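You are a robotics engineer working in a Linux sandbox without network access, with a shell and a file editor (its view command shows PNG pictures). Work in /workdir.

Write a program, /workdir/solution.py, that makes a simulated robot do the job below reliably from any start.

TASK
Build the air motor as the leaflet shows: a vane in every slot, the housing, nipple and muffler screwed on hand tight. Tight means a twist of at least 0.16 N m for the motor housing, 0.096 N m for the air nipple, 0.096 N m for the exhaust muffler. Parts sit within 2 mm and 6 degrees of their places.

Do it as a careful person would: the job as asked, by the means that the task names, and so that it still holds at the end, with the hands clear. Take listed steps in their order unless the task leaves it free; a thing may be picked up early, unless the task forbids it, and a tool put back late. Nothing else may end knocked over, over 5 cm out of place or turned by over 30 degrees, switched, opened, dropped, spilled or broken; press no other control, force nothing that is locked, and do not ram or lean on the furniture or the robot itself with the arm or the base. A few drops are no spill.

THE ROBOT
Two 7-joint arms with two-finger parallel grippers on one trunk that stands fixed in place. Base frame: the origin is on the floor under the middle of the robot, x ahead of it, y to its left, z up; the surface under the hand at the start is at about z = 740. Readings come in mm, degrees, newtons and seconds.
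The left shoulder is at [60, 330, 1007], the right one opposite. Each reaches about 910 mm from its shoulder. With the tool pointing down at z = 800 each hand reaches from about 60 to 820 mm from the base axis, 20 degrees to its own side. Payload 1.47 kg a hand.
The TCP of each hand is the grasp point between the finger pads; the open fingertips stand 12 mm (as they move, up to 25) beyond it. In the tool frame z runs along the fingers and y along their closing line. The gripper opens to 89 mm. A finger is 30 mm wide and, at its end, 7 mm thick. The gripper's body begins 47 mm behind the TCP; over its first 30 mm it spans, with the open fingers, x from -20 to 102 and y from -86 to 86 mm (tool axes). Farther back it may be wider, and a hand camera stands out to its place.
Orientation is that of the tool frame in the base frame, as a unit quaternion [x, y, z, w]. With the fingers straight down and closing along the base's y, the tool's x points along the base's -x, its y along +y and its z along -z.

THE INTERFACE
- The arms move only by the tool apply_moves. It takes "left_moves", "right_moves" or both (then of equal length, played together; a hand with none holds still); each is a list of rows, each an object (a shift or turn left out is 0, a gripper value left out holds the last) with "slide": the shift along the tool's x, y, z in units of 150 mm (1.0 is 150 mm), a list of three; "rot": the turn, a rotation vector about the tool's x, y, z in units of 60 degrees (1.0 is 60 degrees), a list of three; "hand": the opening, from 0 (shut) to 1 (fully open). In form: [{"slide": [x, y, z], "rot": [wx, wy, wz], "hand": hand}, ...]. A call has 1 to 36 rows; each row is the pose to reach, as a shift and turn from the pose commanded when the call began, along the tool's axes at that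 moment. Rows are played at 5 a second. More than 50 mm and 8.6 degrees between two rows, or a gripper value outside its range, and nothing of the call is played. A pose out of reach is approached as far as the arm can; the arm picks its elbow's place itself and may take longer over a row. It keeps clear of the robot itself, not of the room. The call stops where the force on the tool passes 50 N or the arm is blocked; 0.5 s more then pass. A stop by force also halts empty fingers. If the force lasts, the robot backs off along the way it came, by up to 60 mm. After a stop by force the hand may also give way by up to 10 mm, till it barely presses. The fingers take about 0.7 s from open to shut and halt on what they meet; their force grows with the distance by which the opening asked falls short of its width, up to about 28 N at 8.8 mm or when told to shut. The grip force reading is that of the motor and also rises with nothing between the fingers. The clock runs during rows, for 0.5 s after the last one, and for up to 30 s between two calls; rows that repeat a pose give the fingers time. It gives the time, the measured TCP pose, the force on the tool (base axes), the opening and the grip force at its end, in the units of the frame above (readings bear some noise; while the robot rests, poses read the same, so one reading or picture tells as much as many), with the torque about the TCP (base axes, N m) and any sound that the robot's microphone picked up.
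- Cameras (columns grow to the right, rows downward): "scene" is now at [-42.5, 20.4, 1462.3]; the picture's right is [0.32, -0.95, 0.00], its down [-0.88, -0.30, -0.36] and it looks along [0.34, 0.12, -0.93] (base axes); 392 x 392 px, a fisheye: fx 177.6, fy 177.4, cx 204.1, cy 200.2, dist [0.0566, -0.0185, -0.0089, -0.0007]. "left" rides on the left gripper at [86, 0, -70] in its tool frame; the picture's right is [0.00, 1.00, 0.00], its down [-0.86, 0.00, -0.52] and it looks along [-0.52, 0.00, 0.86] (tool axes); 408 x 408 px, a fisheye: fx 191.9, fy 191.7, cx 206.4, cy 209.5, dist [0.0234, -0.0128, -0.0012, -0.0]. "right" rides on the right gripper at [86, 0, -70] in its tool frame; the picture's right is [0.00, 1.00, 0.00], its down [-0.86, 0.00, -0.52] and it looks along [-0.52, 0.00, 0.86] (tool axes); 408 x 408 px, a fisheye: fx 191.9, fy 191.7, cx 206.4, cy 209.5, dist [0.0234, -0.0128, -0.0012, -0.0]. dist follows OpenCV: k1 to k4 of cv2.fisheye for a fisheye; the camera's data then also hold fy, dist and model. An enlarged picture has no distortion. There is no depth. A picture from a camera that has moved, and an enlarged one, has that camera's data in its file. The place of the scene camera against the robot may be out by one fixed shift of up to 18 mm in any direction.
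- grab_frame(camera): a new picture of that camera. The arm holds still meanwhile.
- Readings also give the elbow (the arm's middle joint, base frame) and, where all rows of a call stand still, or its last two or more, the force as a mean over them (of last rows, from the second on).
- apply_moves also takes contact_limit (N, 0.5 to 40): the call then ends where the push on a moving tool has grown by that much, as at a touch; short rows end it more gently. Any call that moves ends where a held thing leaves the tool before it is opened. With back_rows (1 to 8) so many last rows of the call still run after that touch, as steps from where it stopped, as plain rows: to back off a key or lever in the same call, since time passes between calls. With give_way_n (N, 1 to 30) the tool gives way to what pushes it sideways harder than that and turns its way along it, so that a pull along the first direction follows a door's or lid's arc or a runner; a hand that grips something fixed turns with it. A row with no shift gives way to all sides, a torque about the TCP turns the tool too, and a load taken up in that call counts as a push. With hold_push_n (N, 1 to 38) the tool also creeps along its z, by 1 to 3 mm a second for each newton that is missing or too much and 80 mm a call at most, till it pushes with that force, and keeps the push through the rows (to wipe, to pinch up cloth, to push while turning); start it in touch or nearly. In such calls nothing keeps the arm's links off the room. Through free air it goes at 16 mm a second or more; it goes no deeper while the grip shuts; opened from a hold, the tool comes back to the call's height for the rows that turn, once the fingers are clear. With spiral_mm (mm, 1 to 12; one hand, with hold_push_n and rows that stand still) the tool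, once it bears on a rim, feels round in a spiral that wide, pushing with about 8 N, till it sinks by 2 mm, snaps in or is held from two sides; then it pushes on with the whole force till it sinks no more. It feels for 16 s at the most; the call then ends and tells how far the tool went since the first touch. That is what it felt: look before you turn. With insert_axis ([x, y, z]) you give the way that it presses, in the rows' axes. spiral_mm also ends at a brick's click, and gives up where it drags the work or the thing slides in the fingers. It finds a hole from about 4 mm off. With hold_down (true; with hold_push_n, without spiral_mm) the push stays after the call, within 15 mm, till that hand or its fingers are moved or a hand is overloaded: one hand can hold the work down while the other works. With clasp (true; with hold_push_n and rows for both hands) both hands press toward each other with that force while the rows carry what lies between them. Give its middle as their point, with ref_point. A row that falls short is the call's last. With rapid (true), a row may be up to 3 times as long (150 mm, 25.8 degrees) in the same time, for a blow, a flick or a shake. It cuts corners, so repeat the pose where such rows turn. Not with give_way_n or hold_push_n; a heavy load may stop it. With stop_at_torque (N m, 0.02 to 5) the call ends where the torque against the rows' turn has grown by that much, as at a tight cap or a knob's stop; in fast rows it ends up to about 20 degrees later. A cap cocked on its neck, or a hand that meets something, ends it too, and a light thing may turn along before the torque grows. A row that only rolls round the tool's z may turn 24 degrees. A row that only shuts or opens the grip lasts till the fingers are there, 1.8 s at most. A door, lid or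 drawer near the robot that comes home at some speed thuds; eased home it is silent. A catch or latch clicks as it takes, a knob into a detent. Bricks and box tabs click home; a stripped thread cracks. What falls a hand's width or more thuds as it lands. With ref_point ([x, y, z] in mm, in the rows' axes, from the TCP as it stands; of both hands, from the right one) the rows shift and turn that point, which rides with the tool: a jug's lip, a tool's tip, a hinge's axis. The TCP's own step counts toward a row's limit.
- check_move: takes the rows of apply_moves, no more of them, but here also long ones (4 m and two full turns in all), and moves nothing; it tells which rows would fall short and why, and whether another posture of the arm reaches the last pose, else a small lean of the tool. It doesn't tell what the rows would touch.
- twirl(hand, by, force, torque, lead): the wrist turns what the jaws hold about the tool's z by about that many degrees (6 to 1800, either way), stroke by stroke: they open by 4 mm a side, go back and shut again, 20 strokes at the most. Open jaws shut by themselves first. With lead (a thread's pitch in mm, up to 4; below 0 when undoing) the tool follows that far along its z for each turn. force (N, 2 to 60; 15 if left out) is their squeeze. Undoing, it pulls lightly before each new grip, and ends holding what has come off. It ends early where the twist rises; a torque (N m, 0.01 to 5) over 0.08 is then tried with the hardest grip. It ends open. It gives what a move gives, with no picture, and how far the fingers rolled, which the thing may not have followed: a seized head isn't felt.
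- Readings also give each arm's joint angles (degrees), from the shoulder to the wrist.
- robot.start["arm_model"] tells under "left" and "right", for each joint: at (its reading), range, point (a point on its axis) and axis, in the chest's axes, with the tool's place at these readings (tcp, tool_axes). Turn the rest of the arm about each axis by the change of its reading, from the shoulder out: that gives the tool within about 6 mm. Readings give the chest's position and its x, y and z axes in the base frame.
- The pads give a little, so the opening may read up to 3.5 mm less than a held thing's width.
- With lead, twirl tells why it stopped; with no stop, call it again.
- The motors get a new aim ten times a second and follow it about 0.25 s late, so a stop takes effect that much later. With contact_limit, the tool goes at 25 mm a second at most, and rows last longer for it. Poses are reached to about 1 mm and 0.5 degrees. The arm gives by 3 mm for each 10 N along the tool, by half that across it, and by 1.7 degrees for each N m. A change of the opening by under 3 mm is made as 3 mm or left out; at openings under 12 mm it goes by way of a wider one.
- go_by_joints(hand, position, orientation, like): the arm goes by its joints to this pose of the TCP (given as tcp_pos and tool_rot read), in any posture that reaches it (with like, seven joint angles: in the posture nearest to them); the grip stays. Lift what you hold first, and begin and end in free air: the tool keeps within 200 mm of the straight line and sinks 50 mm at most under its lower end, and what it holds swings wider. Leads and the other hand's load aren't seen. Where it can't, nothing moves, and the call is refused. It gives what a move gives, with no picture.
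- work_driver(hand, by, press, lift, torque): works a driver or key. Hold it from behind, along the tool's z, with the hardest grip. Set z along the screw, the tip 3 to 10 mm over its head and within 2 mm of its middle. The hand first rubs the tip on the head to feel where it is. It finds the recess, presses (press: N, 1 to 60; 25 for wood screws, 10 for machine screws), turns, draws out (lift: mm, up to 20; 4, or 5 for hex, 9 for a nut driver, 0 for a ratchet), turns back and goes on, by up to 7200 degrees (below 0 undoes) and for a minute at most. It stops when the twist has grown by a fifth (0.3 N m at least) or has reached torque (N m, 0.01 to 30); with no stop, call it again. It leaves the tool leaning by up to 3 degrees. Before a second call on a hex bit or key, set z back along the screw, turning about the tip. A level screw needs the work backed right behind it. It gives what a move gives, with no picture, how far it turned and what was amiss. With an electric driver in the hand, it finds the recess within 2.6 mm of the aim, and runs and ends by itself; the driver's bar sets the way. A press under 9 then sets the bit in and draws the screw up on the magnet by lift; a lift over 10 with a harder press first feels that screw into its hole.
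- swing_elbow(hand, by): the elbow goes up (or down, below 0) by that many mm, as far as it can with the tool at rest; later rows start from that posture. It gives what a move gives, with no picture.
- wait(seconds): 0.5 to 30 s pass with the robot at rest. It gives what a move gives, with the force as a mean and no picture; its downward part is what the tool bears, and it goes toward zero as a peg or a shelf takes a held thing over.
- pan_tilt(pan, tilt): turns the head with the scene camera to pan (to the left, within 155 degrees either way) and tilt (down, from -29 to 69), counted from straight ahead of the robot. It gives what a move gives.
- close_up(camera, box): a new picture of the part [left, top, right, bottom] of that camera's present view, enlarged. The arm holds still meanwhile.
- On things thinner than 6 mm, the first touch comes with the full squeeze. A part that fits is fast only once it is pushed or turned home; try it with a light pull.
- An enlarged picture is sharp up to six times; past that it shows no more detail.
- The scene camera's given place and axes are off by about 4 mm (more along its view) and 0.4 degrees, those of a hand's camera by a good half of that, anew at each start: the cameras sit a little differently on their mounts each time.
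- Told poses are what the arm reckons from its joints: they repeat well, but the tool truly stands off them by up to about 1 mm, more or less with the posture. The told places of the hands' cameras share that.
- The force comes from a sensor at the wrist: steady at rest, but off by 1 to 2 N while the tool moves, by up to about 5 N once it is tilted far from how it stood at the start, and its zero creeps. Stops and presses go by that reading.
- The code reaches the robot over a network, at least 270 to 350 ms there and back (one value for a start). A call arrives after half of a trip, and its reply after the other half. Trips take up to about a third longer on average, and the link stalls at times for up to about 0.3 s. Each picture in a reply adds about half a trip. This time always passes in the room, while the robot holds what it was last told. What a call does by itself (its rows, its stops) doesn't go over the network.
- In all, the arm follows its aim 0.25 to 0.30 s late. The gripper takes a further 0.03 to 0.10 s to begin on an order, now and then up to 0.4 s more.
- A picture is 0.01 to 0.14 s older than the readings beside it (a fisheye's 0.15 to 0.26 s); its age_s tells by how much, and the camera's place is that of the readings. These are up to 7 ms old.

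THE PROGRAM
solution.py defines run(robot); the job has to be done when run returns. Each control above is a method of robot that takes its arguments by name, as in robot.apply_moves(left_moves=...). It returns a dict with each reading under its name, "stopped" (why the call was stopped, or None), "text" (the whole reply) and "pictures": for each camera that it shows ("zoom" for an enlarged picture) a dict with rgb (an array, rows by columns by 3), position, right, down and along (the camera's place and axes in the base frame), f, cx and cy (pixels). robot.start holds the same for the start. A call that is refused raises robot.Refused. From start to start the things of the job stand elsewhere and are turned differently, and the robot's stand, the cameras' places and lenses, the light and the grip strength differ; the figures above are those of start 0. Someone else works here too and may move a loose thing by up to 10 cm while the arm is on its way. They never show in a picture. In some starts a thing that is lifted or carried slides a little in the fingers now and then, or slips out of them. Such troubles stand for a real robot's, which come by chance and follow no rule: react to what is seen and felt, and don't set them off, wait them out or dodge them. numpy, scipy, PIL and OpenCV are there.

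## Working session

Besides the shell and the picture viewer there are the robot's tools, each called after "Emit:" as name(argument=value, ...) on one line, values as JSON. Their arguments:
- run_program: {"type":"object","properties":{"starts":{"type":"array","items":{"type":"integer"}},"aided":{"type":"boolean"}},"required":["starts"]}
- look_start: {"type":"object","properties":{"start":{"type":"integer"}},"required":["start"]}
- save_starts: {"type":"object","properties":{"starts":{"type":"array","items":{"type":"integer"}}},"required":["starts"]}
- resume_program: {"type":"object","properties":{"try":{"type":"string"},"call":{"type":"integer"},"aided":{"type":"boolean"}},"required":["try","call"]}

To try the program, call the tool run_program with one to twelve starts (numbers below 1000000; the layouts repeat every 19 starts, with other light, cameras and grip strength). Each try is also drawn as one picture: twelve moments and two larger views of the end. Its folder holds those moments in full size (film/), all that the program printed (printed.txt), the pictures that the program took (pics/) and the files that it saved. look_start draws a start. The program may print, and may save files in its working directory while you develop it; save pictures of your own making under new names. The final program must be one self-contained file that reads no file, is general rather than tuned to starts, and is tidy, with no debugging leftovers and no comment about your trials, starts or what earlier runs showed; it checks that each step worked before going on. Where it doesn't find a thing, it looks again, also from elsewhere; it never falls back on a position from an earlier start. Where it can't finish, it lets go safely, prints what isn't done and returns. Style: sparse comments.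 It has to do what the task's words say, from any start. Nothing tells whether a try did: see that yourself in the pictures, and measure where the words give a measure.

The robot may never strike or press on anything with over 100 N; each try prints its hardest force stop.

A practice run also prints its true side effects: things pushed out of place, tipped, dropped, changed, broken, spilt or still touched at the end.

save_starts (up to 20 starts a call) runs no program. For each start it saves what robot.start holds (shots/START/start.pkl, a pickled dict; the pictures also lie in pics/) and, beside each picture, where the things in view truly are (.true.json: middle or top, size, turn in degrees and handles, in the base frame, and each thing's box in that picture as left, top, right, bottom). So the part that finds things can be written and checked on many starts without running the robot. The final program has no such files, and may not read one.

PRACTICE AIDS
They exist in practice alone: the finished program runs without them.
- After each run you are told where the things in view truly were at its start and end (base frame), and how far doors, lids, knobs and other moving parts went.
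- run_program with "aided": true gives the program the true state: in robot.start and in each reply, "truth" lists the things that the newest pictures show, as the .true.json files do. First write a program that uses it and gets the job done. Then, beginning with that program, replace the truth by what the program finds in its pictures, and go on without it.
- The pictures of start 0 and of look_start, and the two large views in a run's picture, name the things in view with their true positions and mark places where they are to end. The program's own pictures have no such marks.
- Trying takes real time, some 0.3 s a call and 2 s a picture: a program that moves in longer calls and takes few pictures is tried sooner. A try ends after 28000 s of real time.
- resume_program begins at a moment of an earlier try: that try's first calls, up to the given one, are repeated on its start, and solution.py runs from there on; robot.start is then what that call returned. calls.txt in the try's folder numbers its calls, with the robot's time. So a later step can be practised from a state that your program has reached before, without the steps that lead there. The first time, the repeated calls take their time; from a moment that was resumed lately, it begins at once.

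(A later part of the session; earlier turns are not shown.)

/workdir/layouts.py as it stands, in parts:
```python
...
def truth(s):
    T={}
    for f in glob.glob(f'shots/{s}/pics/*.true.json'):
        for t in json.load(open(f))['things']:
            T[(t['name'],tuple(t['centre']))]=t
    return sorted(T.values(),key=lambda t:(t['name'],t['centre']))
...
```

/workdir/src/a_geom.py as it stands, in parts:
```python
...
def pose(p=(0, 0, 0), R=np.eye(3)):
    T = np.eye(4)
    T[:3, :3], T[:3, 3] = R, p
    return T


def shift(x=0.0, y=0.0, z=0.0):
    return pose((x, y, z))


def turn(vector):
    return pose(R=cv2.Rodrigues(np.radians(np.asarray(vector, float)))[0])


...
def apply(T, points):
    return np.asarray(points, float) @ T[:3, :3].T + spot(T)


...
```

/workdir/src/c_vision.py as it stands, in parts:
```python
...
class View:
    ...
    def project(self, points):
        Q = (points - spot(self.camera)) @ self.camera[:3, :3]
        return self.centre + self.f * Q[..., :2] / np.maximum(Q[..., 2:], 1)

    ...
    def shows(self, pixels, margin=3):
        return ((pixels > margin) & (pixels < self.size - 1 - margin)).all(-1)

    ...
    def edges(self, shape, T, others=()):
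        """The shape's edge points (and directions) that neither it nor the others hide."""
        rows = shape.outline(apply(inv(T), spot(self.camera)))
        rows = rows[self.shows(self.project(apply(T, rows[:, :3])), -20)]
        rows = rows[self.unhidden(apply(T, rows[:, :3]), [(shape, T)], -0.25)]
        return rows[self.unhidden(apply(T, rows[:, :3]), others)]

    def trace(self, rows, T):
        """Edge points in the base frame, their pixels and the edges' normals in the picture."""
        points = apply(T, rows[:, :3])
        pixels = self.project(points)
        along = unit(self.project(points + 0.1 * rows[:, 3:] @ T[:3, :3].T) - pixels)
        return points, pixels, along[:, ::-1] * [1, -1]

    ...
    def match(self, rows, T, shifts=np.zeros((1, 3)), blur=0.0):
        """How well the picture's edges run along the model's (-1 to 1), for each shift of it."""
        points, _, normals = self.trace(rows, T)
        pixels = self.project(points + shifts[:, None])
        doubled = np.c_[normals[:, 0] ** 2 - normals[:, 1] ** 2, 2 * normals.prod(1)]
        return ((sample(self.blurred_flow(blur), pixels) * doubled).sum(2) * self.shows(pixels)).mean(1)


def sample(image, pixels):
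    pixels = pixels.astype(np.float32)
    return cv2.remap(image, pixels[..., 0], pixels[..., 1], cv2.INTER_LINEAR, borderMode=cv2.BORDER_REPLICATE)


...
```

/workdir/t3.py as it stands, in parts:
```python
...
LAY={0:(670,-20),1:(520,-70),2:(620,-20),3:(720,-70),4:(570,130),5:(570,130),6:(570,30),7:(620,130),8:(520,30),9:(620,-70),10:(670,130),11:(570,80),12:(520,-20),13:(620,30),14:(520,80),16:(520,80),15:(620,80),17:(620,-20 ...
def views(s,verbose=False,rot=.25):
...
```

```bash
cd /workdir && cat src/d_arm.py dev.py devtools.py solution.py t3.py t5.py par.sh layouts.py mont.py
```

```text
# ---------------------------------------------------------------- arms

FULL_OPENING = 89.0
CAMERA_MOUNT = pose((85.6, 0, -70.2)) @ turn(Y * -31.3) @ turn(Z * 90)
EASY_POSTURE = np.array([0, 10, 0, 110, 0, 90, 0.0])


class Chain:
    """The kinematics of one arm."""

    def __init__(self, start, side):
        model = start['arm_model'][side]
        chest = pose(start['chest position'], np.array(start['chest axes']).T)
        self.at, self.limits = np.array(model['at']), np.array(model['range'])
        self.points = apply(chest, model['point'])
        self.axes = unit(np.array(model['axis']) @ chest[:3, :3].T)
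        self.tool = chest @ pose(model['tcp'], np.array(model['tool_axes']).T)
        self.shoulder = self.points[0]

    def forward(self, joints):
        T, points, axes = np.eye(4), [], []
        for point, axis, change in zip(self.points, self.axes, joints - self.at):
            points.append(apply(T, point))
            axes.append(T[:3, :3] @ axis)
            S = turn(axis * change)
            S[:3, 3] = point - S[:3, :3] @ point
            T = T @ S
        return T @ self.tool, np.array(points), np.array(axes)

    def solve(self, goal):
        """Joint angles for a tool pose, or None where it is out of reach."""
        joints = EASY_POSTURE.copy()
        T, _, axes = self.forward(joints)
        joints[0] = heading(spot(goal) - self.shoulder) * axes[0, 2]
        joints[6] = wrap(yaw_of(goal) - yaw_of(T) - joints[0] * axes[0, 2]) * np.sign(axes[6, 2])
        for _ in range(25):
            T, points, axes = self.forward(joints)
            error = np.r_[(spot(goal) - spot(T)) / 300, np.radians(turn_of(goal @ inv(T)))]
            if norm(error) < 2e-3:
                joints[6] = wrap(joints[6])
                return joints
            J = np.c_[np.cross(axes, spot(T) - points) / 300, axes].T
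            change = np.degrees(J.T @ np.linalg.solve(J @ J.T + 1e-3 * np.eye(6), error))
            joints += change * min(1, 25 / abs(change).max())
        return None

    def slack(self, goal):
        """Degrees left to the nearest joint limit; below 0 where the pose is not well within reach."""
        joints = self.solve(pose(8 * unit((spot(goal) - self.shoulder) * [1, 1, 0])) @ goal)
        if joints is None:
            return -1.0
        return min((joints - self.limits[:, 0]).min(), (self.limits[:, 1] - joints).min())


class Arm:
    def __init__(self, link, side):
        self.link, self.side, self.sign = link, side, 1 if side == 'left' else -1
        self.chain = Chain(link.reading, side)
        self.mount = CAMERA_MOUNT
        self.lens = link.reading['pictures'][side]
        self.home = pose((300, 450 * self.sign, 1000)) @ aim(90 * self.sign)

    def read(self, name):
        return np.array(self.link.reading[f'{self.side}_{name}'], float)

    @property
    def tool(self):
        return pose(self.read('tcp_pos'), Rotation.from_quat(self.read('tool_rot')).as_matrix())

    @property
    def opening(self):
        return float(self.read('opening'))

    def fingers(self, opening=None):
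        return fingers_shape(round(self.opening if opening is None else opening)), self.tool

    def look(self, point, radius):
        """An enlarged picture of the sphere about a point."""
        Q = apply(inv(self.tool @ self.mount), point)
        middle = np.array([self.lens['cx'], self.lens['cy']]) + unit(Q[:2]) * self.lens['f'] * math.radians(angle(Q, Z))
        size = self.lens['rgb'].shape[0]
        half = int(np.clip(self.lens['f'] * math.atan2(radius, norm(Q)), 34, size / 2 - 1))
        u, v = np.clip(middle, half, size - half).astype(int).tolist()
        reply = self.link.robot.close_up(camera=self.side, box=[u - half, v - half, u + half, v + half])
        return View(reply['pictures']['zoom'], self.tool @ self.mount)

    def calibrate(self):
        """Finds where the camera really sits from the outline of the open fingers."""
        tool = self.tool
        views = [self.look(apply(tool, (0, y, 2)), 26) for y in (-47, 47)]
        shifts = grid(*[np.arange(-9, 9.1, 1.0)] * 3) @ tool[:3, :3].T
        scores = sum(view.match(view.edges(OPEN_FINGERS, tool), tool, shifts, 4) for view in views)
        T, score = fit(views, OPEN_FINGERS, pose(shifts[scores.argmax()]) @ tool, (9, 9, 9, 0.25, 0.25, 0.25), reach=1.2)
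        if score > 0.7:
            self.mount = inv(T) @ tool @ self.mount
        return score > 0.7

    def play(self, poses, opening=None, **options):
        """Runs through the poses, one a row; True unless the move was stopped."""
        for first in range(0, len(poses), 36):
            base = inv(poses[first - 1] if first else self.tool)
            rows = [{'slide': (spot(base @ T) / 150).tolist(), 'rot': (turn_of(base @ T) / 60).tolist()}
                    for T in poses[first:first + 36]]
            if opening is not None:
                for row in rows:
                    row['hand'] = min(1.0, opening / FULL_OPENING)
            if self.link.call('apply_moves', **{f'{self.side}_moves': rows}, **options)['stopped']:
                return False
        return True

    def route(self, start, goal, step=45.0):
        """Rows from pose to pose, turning the way that keeps the last joint within its range."""
        spin = wrap(yaw_of(goal) - yaw_of(start))
        ends = [self.chain.solve(T) for T in (start, goal)] if abs(spin) > 25 else [None]
        if all(joints is not None for joints in ends):
            wrist = (ends[1][6] - ends[0][6]) * self.sign
            spin = wrist + wrap(spin - wrist)
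        lean = turn_of(inv(turn(Z * spin) @ start) @ goal)
        way = spot(goal) - spot(start)
        count = max(1, math.ceil(norm(way) / step), math.ceil((abs(spin) + norm(lean)) / 8))
        return [pose(spot(start) + t * way, (turn(Z * spin * t) @ start @ turn(lean * t))[:3, :3])
                for t in np.arange(1, count + 1) / count]

    def move(self, goal, opening=None, step=45.0, rest=0, **options):
        return self.play(self.route(self.tool, goal, step) + [goal] * rest, opening, **options)

    def settle(self, goal, within=0.2, tries=4, **options):
        """Repeats a move till the readings agree with it, since the joints ignore very small steps."""
        for _ in range(tries):
            error = spot(goal) - spot(self.tool)
            if norm(error * [1, 1, 0.5]) < within and norm(turn_of(inv(self.tool) @ goal)) < 0.35:
                break
            if not self.move(goal, rest=1, **options):
                return False
        return True

    def grip(self, opening):
        self.play([self.tool], opening)
        return self.opening

    def unfold(self):
        """Goes to the waiting place, in the posture with the widest reach."""
        self.link.call('go_by_joints', hand=self.side, position=spot(self.home).tolist(),
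                       orientation=Rotation.from_matrix(self.home[:3, :3]).as_quat().tolist(),
                       like=self.chain.solve(self.home).tolist())


class Link:
    """The robot and its latest readings."""

    def __init__(self, robot):
        self.robot, self.reading = robot, robot.start

    def call(self, name, **arguments):
        self.reading = getattr(self.robot, name)(**arguments)
        return self.reading
"""development helpers: load src pieces into a namespace, draw fits"""
import glob,pickle,sys,os
def source():
    return ''.join(open(f).read() for f in sorted(glob.glob('/workdir/src/[a-z]_*.py')))
def load(ns):
    for f in sorted(glob.glob('/workdir/src/[a-z]_*.py')): exec(compile(open(f).read(),f,'exec'),ns)
    exec(compile(open('/workdir/devtools.py').read(),'devtools','exec'),ns)
import pickle
from PIL import Image
np.set_printoptions(precision=2,suppress=True,linewidth=200)
def show(T): return f'[{T[0,3]:.2f} {T[1,3]:.2f} {T[2,3]:.2f}] h{heading(T[:3,0]):.1f} z({np.degrees(T[0,2]):.1f},{np.degrees(T[1,2]):.1f})'
def draw(view,items,k=2,others=(),text=None):
    im=cv2.resize(view.rgb,None,fx=k,fy=k,interpolation=cv2.INTER_CUBIC)
    for i,(shape,T) in enumerate(items):
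        rows=view.edges(shape,T,[o for j,o in enumerate(items) if j!=i]+list(others))
        if not len(rows): continue
        P,uv,n=view.trace(rows,T); off,ok=view.nearest_edges(uv,n,2)
        for p,o,e in zip(uv,ok,off):
            cv2.circle(im,tuple(((p+.5)*k*16-8).astype(int).tolist()),14,(0,255,0) if o and abs(e)<1 else (255,0,255),-1,cv2.LINE_AA,4)
    if text: cv2.putText(im,text,(4,12*k),0,.4*k,(255,255,0),1,cv2.LINE_AA)
    return im
def dump(view): return (dict(rgb=view.rgb,f=view.f,cx=view.centre[0],cy=view.centre[1]),view.camera)
def tune(build,p,groups,free,reaches=(3,2,1,.6,.4)):
    """groups: list of [views,T,spread,others]; fits params and the poses jointly"""
    from scipy.optimize import least_squares
    p=dict(p)
    for reach in reaches:
        M=[]; s=build(p)
        for gi,g in enumerate(groups):
            for v in g[0]:
                eye=apply(inv(g[1]),spot(v.camera)); allr=s.outline(eye); vis=v.edges(s,g[1],g[3])
                keep={r.tobytes() for r in vis}; idx=np.array([i for i,r in enumerate(allr) if r.tobytes() in keep],int)
                if len(idx)<5: continue
                P,uv,n=v.trace(allr[idx],g[1]); w=max(2,reach*v.scale(spot(g[1]))); off,ok=v.nearest_edges(uv,n,w)
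                base=allr[idx][ok][:,:3]; dP=[]
                for k in free:
                    for h in(1e-4,-1e-4):
                        o=build({**p,k:p[k]+h}).outline(eye)
                        if len(o)==len(allr): break
                    dP.append((o[idx][ok][:,:3]-base)/h)
                M.append((gi,v,base,np.array(dP).reshape(len(free),-1,3),(uv+n*off[:,None])[ok],n[ok],w/3))
        def poses(x): return [pose(spot(g[1])+d[:3],(turn(d[3:])@g[1])[:3,:3]) for g,d in zip(groups,x[len(free):].reshape(-1,6))]
        def res(x):
            T=poses(x); o=[]
            for gi,v,base,dP,e,n,w in M:
                r=((v.project(apply(T[gi],base+np.tensordot(x[:len(free)],dP,1)))-e)*n).sum(1)
                o.append(np.sign(r)*w*np.sqrt(np.log1p((r/w)**2)))
            return np.concatenate(o+[x[:len(free)]/3]+[3*d/np.array(g[2]) for g,d in zip(groups,x[len(free):].reshape(-1,6))])
        x=least_squares(res,np.zeros(len(free)+6*len(groups)),max_nfev=10).x
        for k,d in zip(free,x): p[k]+=d
        for g,T in zip(groups,poses(x)): g[1]=T
    print({k:round(float(v),2) for k,v in p.items()})
    return p
import sys; sys.path.insert(0,'/workdir')
import dev; dev.load(globals())
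LAY={0:(670,-20),1:(520,-70),2:(620,-20),3:(720,-70),4:(570,130),5:(570,130),6:(570,30),7:(620,130),8:(520,30),9:(620,-70),10:(670,130),11:(570,80),12:(520,-20),13:(620,30),14:(520,80),16:(520,80),15:(620,80),17:(620,-20),18:(670,80)}
def which(start):
    best=[]
    for s in range(19):
        d=pickle.load(open(f'/workdir/shots/{s}/start.pkl','rb'))
        best.append(sum(norm(np.array(d[k])-start[k]) for k in('left_tcp_pos','right_tcp_pos')))
    return int(np.argmin(best))
def run(robot):
    link=Link(robot); arms=[Arm(link,s) for s in('left','right')]
    s=which(robot.start); MX,MY=LAY[s]; out=[]
    def shot(a,name,p,r):
        v=a.look(np.array(p,float),r); out.append((name,a.side,dump(v),a.tool,a.mount))
    for a in arms: a.unfold()
    for a in arms:
        if a.side=='left':
            a.move(shift(520,-30,1060)@aim(90),rest=2); shot(a,'first',(600,20,740),280)
        for k,dy in enumerate((80,320)):
            a.move(shift(MX-55,MY+dy*a.sign,985)@aim(90*a.sign),rest=2)
            if k==0:
                for y in(-47,47): shot(a,'finger',apply(a.tool,(0,y,2)),26)
            shot(a,'survey',(MX-45,MY+(dy+0)*a.sign,740),215)
        a.move(a.home)
    pickle.dump((s,out),open('data.pkl','wb')); print(s,link.reading['t'])
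from t2 import *
LAY={0:(670,-20),1:(520,-70),2:(620,-20),3:(720,-70),4:(570,130),5:(570,130),6:(570,30),7:(620,130),8:(520,30),9:(620,-70),10:(670,130),11:(570,80),12:(520,-20),13:(620,30),14:(520,80),16:(520,80),15:(620,80),17:(620,-20),18:(670,80)}
def views(s,verbose=False,rot=.25):
    D=data(s); out=[]
    for side in('left','right'):
        F=[x for x in D if x[0]=='finger' and x[1]==side]; tool=F[0][3]; V=[View(*x[2]) for x in F]
        shifts = grid(*[np.arange(-9, 9.1, 1.0)] * 3) @ tool[:3, :3].T
        scores = sum(view.match(view.edges(OPEN_FINGERS, tool), tool, shifts, 4) for view in V)
        T, score = fit(V, OPEN_FINGERS, pose(shifts[scores.argmax()]) @ tool, (9, 9, 9, rot,rot,rot), reach=1.2)
        mount=inv(T)@tool@CAMERA_MOUNT
        if verbose: print(s,side,round(score,2),spot(mount),turn_of(mount@inv(CAMERA_MOUNT)),end=' ')
        vs=[View(x[2][0],x[3]@mount) for x in D if x[0]!='finger' and x[1]==side]
        for v,x in zip(vs,[x for x in D if x[0]!='finger' and x[1]==side]): v.tool=x[3]
        if verbose:
            T,sc=locate(vs[-2],MANIFOLD,[shift(*LAY[s],740)@turn(Z*90)],8,(20,20,5,.1,.1,10)); e=spot(T)-[*LAY[s],740]; print(e,round(sc,2),round(vs[-2].grain,1)); E.append(e)
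        out+=vs
    return out
if __name__=='__main__':
    for rot in(1e-3,.25):
        E=[]
        for s in range(19): views(s,True,rot)
        E=np.array(E); print(E[::2].mean(0),E[1::2].mean(0),E[::2].std(0),E[1::2].std(0))
from t3 import *
import time,sys
from layouts import truth
NAMES={HOUSING:'motor housing',PLATE:'end plate',LINER:'cylinder liner',MUFFLER:'exhaust muffler',ROTOR:'slotted rotor',NIPPLE:'air nipple'}
ims=[]
for s in map(int,sys.argv[1:]):
    V=views(s); t=time.time(); tr={x['name']:x['centre'] for x in truth(s)}
    f=detect(V[0],MANIFOLD,740,lambda c:(c[...,0]>400)&(c[...,0]<850)&(abs(c[...,1]-30)<250))
    M=f[0][1]; o=f'{s} M {f[0][0]:.2f} {(spot(M)[:2]-LAY[s]).round()} h{heading(M[:3,0]):.0f} {time.time()-t:.1f}s'; things=[(MANIFOLD,M)]; m=spot(M); V=V[1:]
    for sh,sg,v in((VANE_RACK,1,V[1]),(BEARING_RACK,-1,V[3])):
        f=detect(v,sh,740,lambda c:(abs(c[...,0]-m[0])<200)&(abs(c[...,1]-m[1]-sg*250)<170)); things.append((sh,f[0][1])); o+=f' rack {f[0][0]:.2f} {(spot(f[0][1])[:2]-LAY[s]).round()}'
    for sh,sg in((LEAFLET,1),(LEAFLET_BACK,-1)):
        T=find_stand(V,sh,np.array([m[0]+60,m[1]+sg*240,740])); things.append((sh,T)); o+=f' st {T[0,3]-m[0]:.0f}/{heading(T[:3,0]):.0f}'
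    print(o,f'{time.time()-t:.1f}s'); o='   '
    def wanted(c):
        ok=(c[...,0]>m[0]-245)&(abs(c[...,1]-m[1])<490)
        return ok
    for sh in NAMES:
        f=sorted([x for v in V for x in detect(v,sh,740,wanted,things)],key=lambda x:-x[0])
        if not f: o+=f' {sh.name} NONE!!'; continue
        e=[norm(middle_of(sh,T)[:2]-tr[NAMES[sh]][:2]) for _,T in f]
        good=max([x[0] for x,d in zip(f,e) if d<8],default=0); bad=max([x[0] for x,d in zip(f,e) if d>=8],default=0)
        o+=f' {sh.name} {good:.2f}/{bad:.2f} e{e[0]:.0f}'+('!!' if e[0]>=8 else ''); things.append((sh,f[0][1]))
    print(o,f'{time.time()-t:.1f}s',flush=True)
    ims+=[draw(v,things) for v in V]
mont(ims[:16],size=480,out=f'pics/v{sys.argv[1]}.png')
#!/bin/bash
export OMP_NUM_THREADS=1 OPENBLAS_NUM_THREADS=1
python3 $1 0 1 2 3 4 5 6 7 8 > /tmp/a.txt 2>&1 &
python3 $1 9 10 11 12 13 14 15 16 17 18 > /tmp/b.txt 2>&1; wait; cat /tmp/a.txt /tmp/b.txt
import json,glob,pickle
def truth(s):
    T={}
    for f in glob.glob(f'shots/{s}/pics/*.true.json'):
        for t in json.load(open(f))['things']:
            T[(t['name'],tuple(t['centre']))]=t
    return sorted(T.values(),key=lambda t:(t['name'],t['centre']))
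if __name__=='__main__':
  for s in range(19):
    d=pickle.load(open(f'shots/{s}/start.pkl','rb'))
    print('==',s,d['left_tcp_pos'],d['right_tcp_pos'],d['head pan, tilt'],d['chest position'])
    for t in truth(s):
        print('  ',t['name'],t['centre'],t['size'],t['yaw'],t['tilt'],t['foot_top_z'],{k:v for k,v in t.items() if k not in('name','centre','size','yaw','tilt','foot_top_z','box')} or '')
import sys
from PIL import Image, ImageDraw
def mont(files,out='/workdir/pics/v.png',cols=4,size=408,rot=0):
    rows=(len(files)+cols-1)//cols
    W=Image.new('RGB',(size*cols,size*rows))
    for i,f in enumerate(files):
        im=(Image.open(f) if isinstance(f,str) else Image.fromarray(f)).convert('RGB').rotate(rot)
        k=size/max(im.size); im=im.resize((int(im.size[0]*k),int(im.size[1]*k)),Image.LANCZOS)
        if isinstance(f,str): ImageDraw.Draw(im).text((2,2),f.split('/')[-1],fill=(255,255,0))
        W.paste(im,(size*(i%cols),size*(i//cols)))
    W.save(out)
if __name__=='__main__':
    a=sys.argv[1:]; kw={}
    while '=' in a[0]:
        k,v=a.pop(0).split('='); kw[k]=v if k=='out' else int(v)
    mont(a,**kw)
```

```bash
cd /workdir && cat t2.py && python3 layouts.py | head -40 && ls start0/pics shots/0 shots/0/pics runs/008_start0 pics
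```

```text
import dev; dev.load(globals())
from mont import mont
import glob
def data(s): return pickle.load(open(glob.glob(f'runs/00[89]_start{s}/data.pkl')[0],'rb'))[1]
if __name__=='__main__':
    ims=[]
    for s in (0,1,3,10,16):
        ims+=[x[2][0]['rgb'] for x in data(s) if x[0]!='finger']
    mont(ims,cols=5,size=380)
    for x in data(0): print(x[0],x[2][0]['f'],x[2][0]['cx'],x[2][0]['cy'])
== 0 [443.6, 132.6, 1030.0] [431.0, -168.9, 1051.0] [18.9, 68.8] [0.0, 0.0, 1007.0]
   air nipple [545.0, -195.0, 748.0] [20.0, 17.0, 44.0] 137.0 90 [740.0, 757.0] 
   cylinder liner [516.0, 429.0, 758.0] [58.0, 58.0, 36.0] -164.0 0 [740.0, 776.0] 
   end plate [765.0, 365.0, 747.0] [58.0, 58.0, 14.0] 85.0 0 [740.0, 754.0] 
   exhaust muffler [571.0, -130.0, 748.0] [20.0, 17.0, 42.0] -61.0 96 [738.0, 759.0] 
   motor bearing [680.0, -289.0, 768.0] [26.0, 26.0, 8.0] -90.0 0 [764.0, 772.0] 
   motor bearing [680.0, -233.0, 768.0] [26.0, 26.0, 8.0] -90.0 0 [764.0, 772.0] 
   motor housing [468.0, -106.0, 774.0] [65.0, 65.0, 69.0] 153.0 0 [740.0, 809.0] 
   motor manifold [670.0, -20.0, 777.0] [164.0, 66.0, 75.0] -90.0 0 [740.0, 815.0] 
   rotor vane [560.0, 135.0, 762.0] [10.0, 3.0, 36.0] 0.0 0 [744.0, 779.0] 
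   rotor vane [560.0, 171.0, 762.0] [10.0, 3.0, 36.0] 0.0 0 [744.0, 779.0] 
   rotor vane [560.0, 207.0, 762.0] [10.0, 3.0, 36.0] 0.0 0 [744.0, 779.0] 
   rotor vane [560.0, 243.0, 762.0] [10.0, 3.0, 36.0] 0.0 0 [744.0, 779.0] 
   rotor vane [560.0, 279.0, 762.0] [10.0, 3.0, 36.0] 0.0 0 [744.0, 779.0] 
   rotor vane [560.0, 315.0, 762.0] [10.0, 3.0, 36.0] 0.0 0 [744.0, 779.0] 
   slotted rotor [559.0, -49.0, 780.0] [40.0, 40.0, 79.0] -48.0 0 [740.0, 820.0] 
== 1 [449.1, 110.1, 1022.5] [420.9, -258.4, 1038.1] [-16.1, 55.1] [-0.1, 0.1, 1007.0]
   air nipple [436.0, -85.0, 748.0] [20.0, 17.0, 44.0] 57.0 90 [740.0, 757.0] 
   cylinder liner [427.0, -8.0, 758.0] [58.0, 58.0, 36.0] 149.0 0 [740.0, 776.0] 
   end plate [531.0, 238.0, 747.0] [58.0, 58.0, 14.0] 132.0 0 [740.0, 754.0] 
   exhaust muffler [484.0, -347.0, 748.0] [20.0, 17.0, 42.0] 143.0 96 [738.0, 759.0] 
   motor bearing [530.0, -339.0, 768.0] [26.0, 26.0, 8.0] -90.0 0 [764.0, 772.0] 
   motor bearing [530.0, -283.0, 768.0] [26.0, 26.0, 8.0] -90.0 0 [764.0, 772.0] 
   motor housing [389.0, -261.0, 774.0] [65.0, 65.0, 69.0] -3.0 0 [740.0, 809.0] 
   motor leaflet [699.0, 182.0, 873.0] [420.0, 193.0, 265.0] -87.0 0 [740.0, 1005.0] 
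   motor manifold [520.0, -70.0, 777.0] [164.0, 66.0, 75.0] -90.0 0 [740.0, 815.0] 
   rotor vane [410.0, 85.0, 762.0] [10.0, 3.0, 36.0] 0.0 0 [744.0, 779.0] 
   rotor vane [410.0, 121.0, 762.0] [10.0, 3.0, 36.0] 0.0 0 [744.0, 779.0] 
   rotor vane [410.0, 157.0, 762.0] [10.0, 3.0, 36.0] 0.0 0 [744.0, 779.0] 
   rotor vane [410.0, 193.0, 762.0] [10.0, 3.0, 36.0] 0.0 0 [744.0, 779.0] 
   rotor vane [410.0, 229.0, 762.0] [10.0, 3.0, 36.0] 0.0 0 [744.0, 779.0] 
   rotor vane [410.0, 265.0, 762.0] [10.0, 3.0, 36.0] 0.0 0 [744.0, 779.0] 
   slotted rotor [333.0, -131.0, 780.0] [40.0, 40.0, 79.0] 38.0 0 [740.0, 820.0] 
== 2 [420.1, 194.6, 1043.4] [406.4, -219.8, 1074.9] [-2.4, 51.8] [-0.2, -0.1, 1007.0]
   air nipple [582.0, -253.0, 748.0] [20.0, 17.0, 44.0] -35.0 90 [740.0, 757.0] 
   cylinder liner [431.0, 308.0, 758.0] [58.0, 58.0, 36.0] 63.0 0 [740.0, 776.0] 
   end plate [619.0, 297.0, 747.0] [58.0, 58.0, 14.0] 34.0 0 [740.0, 754.0] 
   exhaust muffler [486.0, -225.0, 748.0] [20.0, 17.0, 42.0] -12.0 96 [738.0, 759.0] 
   motor bearing [630.0, -289.0, 768.0] [26.0, 26.0, 8.0] -90.0 0 [764.0, 772.0] 
   motor bearing [630.0, -233.0, 768.0] [26.0, 26.0, 8.0] -90.0 0 [764.0, 772.0] 
pics:
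parts.png
v.png
v0.png
v2.png
v3.png
w.png

runs/008_start0:
calls.txt
data.pkl
film
film.png
pics
printed.txt
solution.py

shots/0:
pics
start.pkl

shots/0/pics:
000_left.json
000_left.png
000_left.true.json
000_right.json
000_right.png
000_right.true.json
000_scene.json
000_scene.png
000_scene.true.json

start0/pics:
000_left.json
000_left.png
000_right.json
000_right.png
000_scene.json
000_scene.pngTraceback (most recent call last):
  File "/workdir/layouts.py", line 13, in <module>
    print('  ',t['name'],t['centre'],t['size'],t['yaw'],t['tilt'],t['foot_top_z'],{k:v for k,v in t.items() if k not in('name','centre','size','yaw','tilt','foot_top_z','box')} or '')
    ~~~~~^^^^^^^^^^^^^^^^^^^^^^^^^^^^^^^^^^^^^^^^^^^^^^^^^^^^^^^^^^^^^^^^^^^^^^^^^^^^^^^^^^^^^^^^^^^^^^^^^^^^^^^^^^^^^^^^^^^^^^^^^^^^^^^^^^^^^^^^^^^^^^^^^^^^^^^^^^^^^^^^^^^^^^^^^^^^^^
BrokenPipeError: [Errno 32] Broken pipe
```

View /workdir/pics/v0.png

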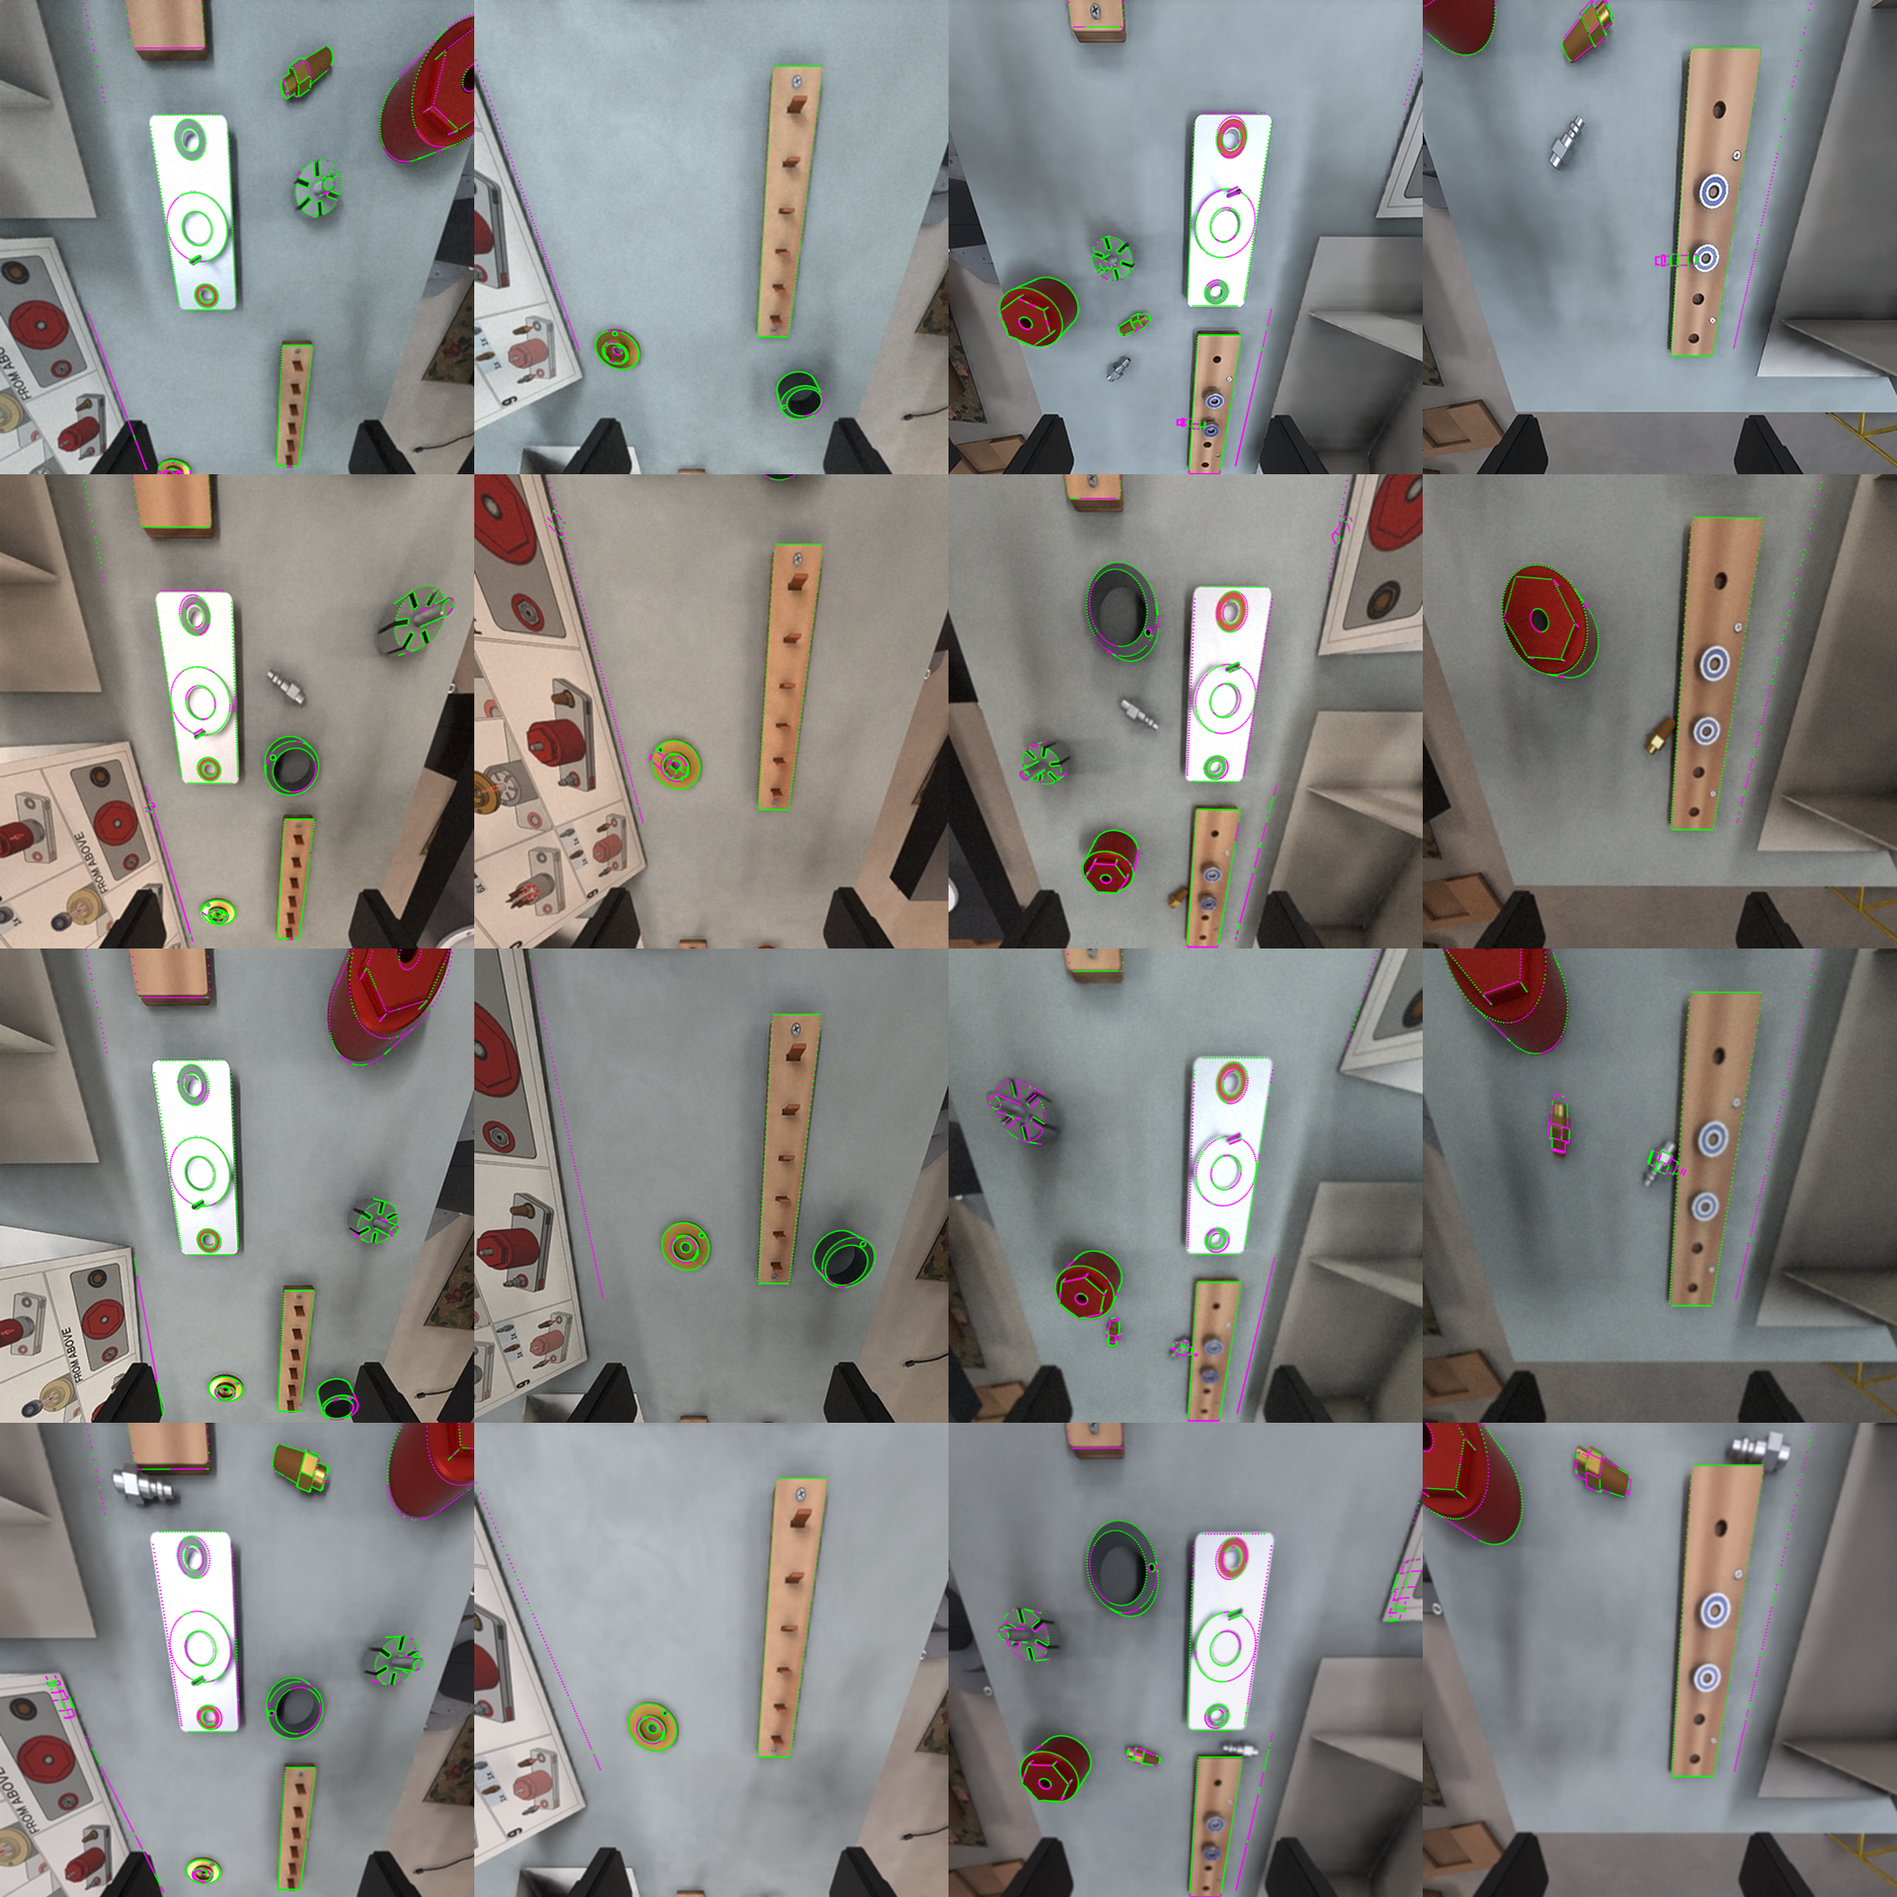

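View /workdir/start0/pics/000_scene.png

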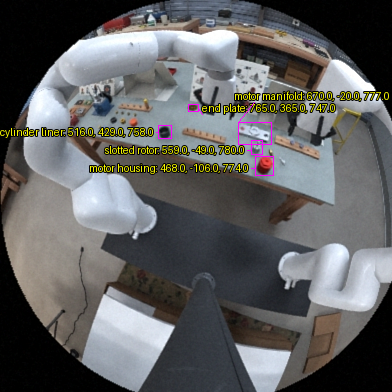

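```bash
cd /workdir && cat > t7.py <<'EOF'
from t3 import *
import sys
from layouts import truth
for s in map(int,sys.argv[1:]):
    V=views(s); m=LAY[s]; tr={x['name']:x for x in truth(s)}
    o=f'{s}'
    for sg,v in((1,V[2]),(-1,V[4])):
        near=np.array([m[0]+50,m[1]+sg*240,740.]); offs=np.arange(0,140,.5); S=[]; yaws=np.arange(-22,22.1,.5)
        for yaw in yaws:
            T=pose(near)@turn(Z*yaw); rows=LEAFLET.edges[0]
            pts=apply(T,rows[:,:3])[None]+offs[:,None,None]*X; px=v.project(pts)
            _,_,n=v.trace(rows,shift(50)@T)
            g=norm(sample(v.image,px+n)-sample(v.image,px-n),axis=2)-norm(sample(v.image,px+4*n)-sample(v.image,px+2*n),axis=2)/2-norm(sample(v.image,px-4*n)-sample(v.image,px-2*n),axis=2)/2
            sh=v.shows(px); 
            m1=v.match(rows,T,offs[:,None]*X)/np.maximum(sh.mean(1),.5)
            S.append(m1)
        S=np.array(S); b=S.max(0); pk=[i for i in range(1,len(b)-1) if b[i]==b[max(0,i-8):i+9].max() and b[i]>.45]
        o+=' | '+' '.join(f'{50+offs[i]:.0f}/{yaws[S[:,i].argmax()]:.0f}:{b[i]:.2f}' for i in pk[:5])
        if sg==1 and 'motor leaflet' in tr:
            c=tr['motor leaflet']; a=np.radians(c['yaw']+90); o+=f" (true {c['centre'][0]-m[0]-96.5/np.cos(a)+(c['centre'][1]-m[1]-240)*np.tan(a):.0f}/{c['yaw']+90:.0f})"
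    print(o,flush=True)
EOF
./par.sh t7.py
```

```text
0 | 161/1:0.94 171/0:0.72 183/13:0.60 | 80/0:0.72 103/-4:0.59 112/0:0.95
1 | 86/2:0.99 94/2:0.76 (true 83/3) | 84/0:0.56 111/-0:0.92
2 | 130/-10:0.97 140/-10:0.84 150/-10:0.57 | 82/-0:0.75 110/0:0.87
3 | 159/2:0.95 166/2:0.87 182/16:0.69 188/18:0.69 | 76/-0:0.61 92/-8:0.60 112/0:0.95
4 | 92/-8:0.98 | 84/0:0.87 96/-7:0.48 110/0:0.93
5 | 78/6:0.99 86/6:0.81 | 110/0:0.93
6 | 146/-16:0.94 156/-16:0.79 162/-14:0.58 (true 143/-16) | 87/0:0.70 114/-0:0.90
7 | 149/-1:0.95 168/11:0.61 176/14:0.59 188/19:0.51 (true 144/-2) | 82/-0:0.89 110/0:0.96
8 | 111/5:0.98 | 112/0:0.92
9 | 158/-10:0.93 163/-10:0.94 170/-10:0.86 | 78/0:0.56 97/0:0.71 104/-3:0.69 110/0:0.92
10 | 133/0:0.97 155/14:0.50 163/17:0.48 | 78/1:0.58 91/-8:0.50 111/0:0.95
11 | 154/3:0.95 164/3:0.67 178/16:0.55 183/18:0.54 | 83/0:0.60 98/-6:0.57 110/0:0.95
12 | 132/-8:0.97 140/-8:0.86 151/-8:0.65 | 79/0:0.65 94/-7:0.53 110/0:0.94
13 | 110/-10:0.97 118/-10:0.76 128/-10:0.50 | 86/0:0.87 110/0:0.93
14 | 104/8:0.98 114/8:0.80 | 110/0:0.94
15 | 157/-2:0.95 164/-2:0.90 184/14:0.63 | 69/14:0.47 91/0:0.63 110/0:0.96
16 | 101/8:0.98 110/8:0.72 (true 97/9) | 66/-10:0.49 85/0:0.89 96/-6:0.53 111/0:0.97
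17 | 94/-1:0.97 | 112/0:0.87
18 | 148/-6:0.95 155/-6:0.86 172/7:0.53 178/10:0.53 | 90/-0:0.77 111/0:0.94
```

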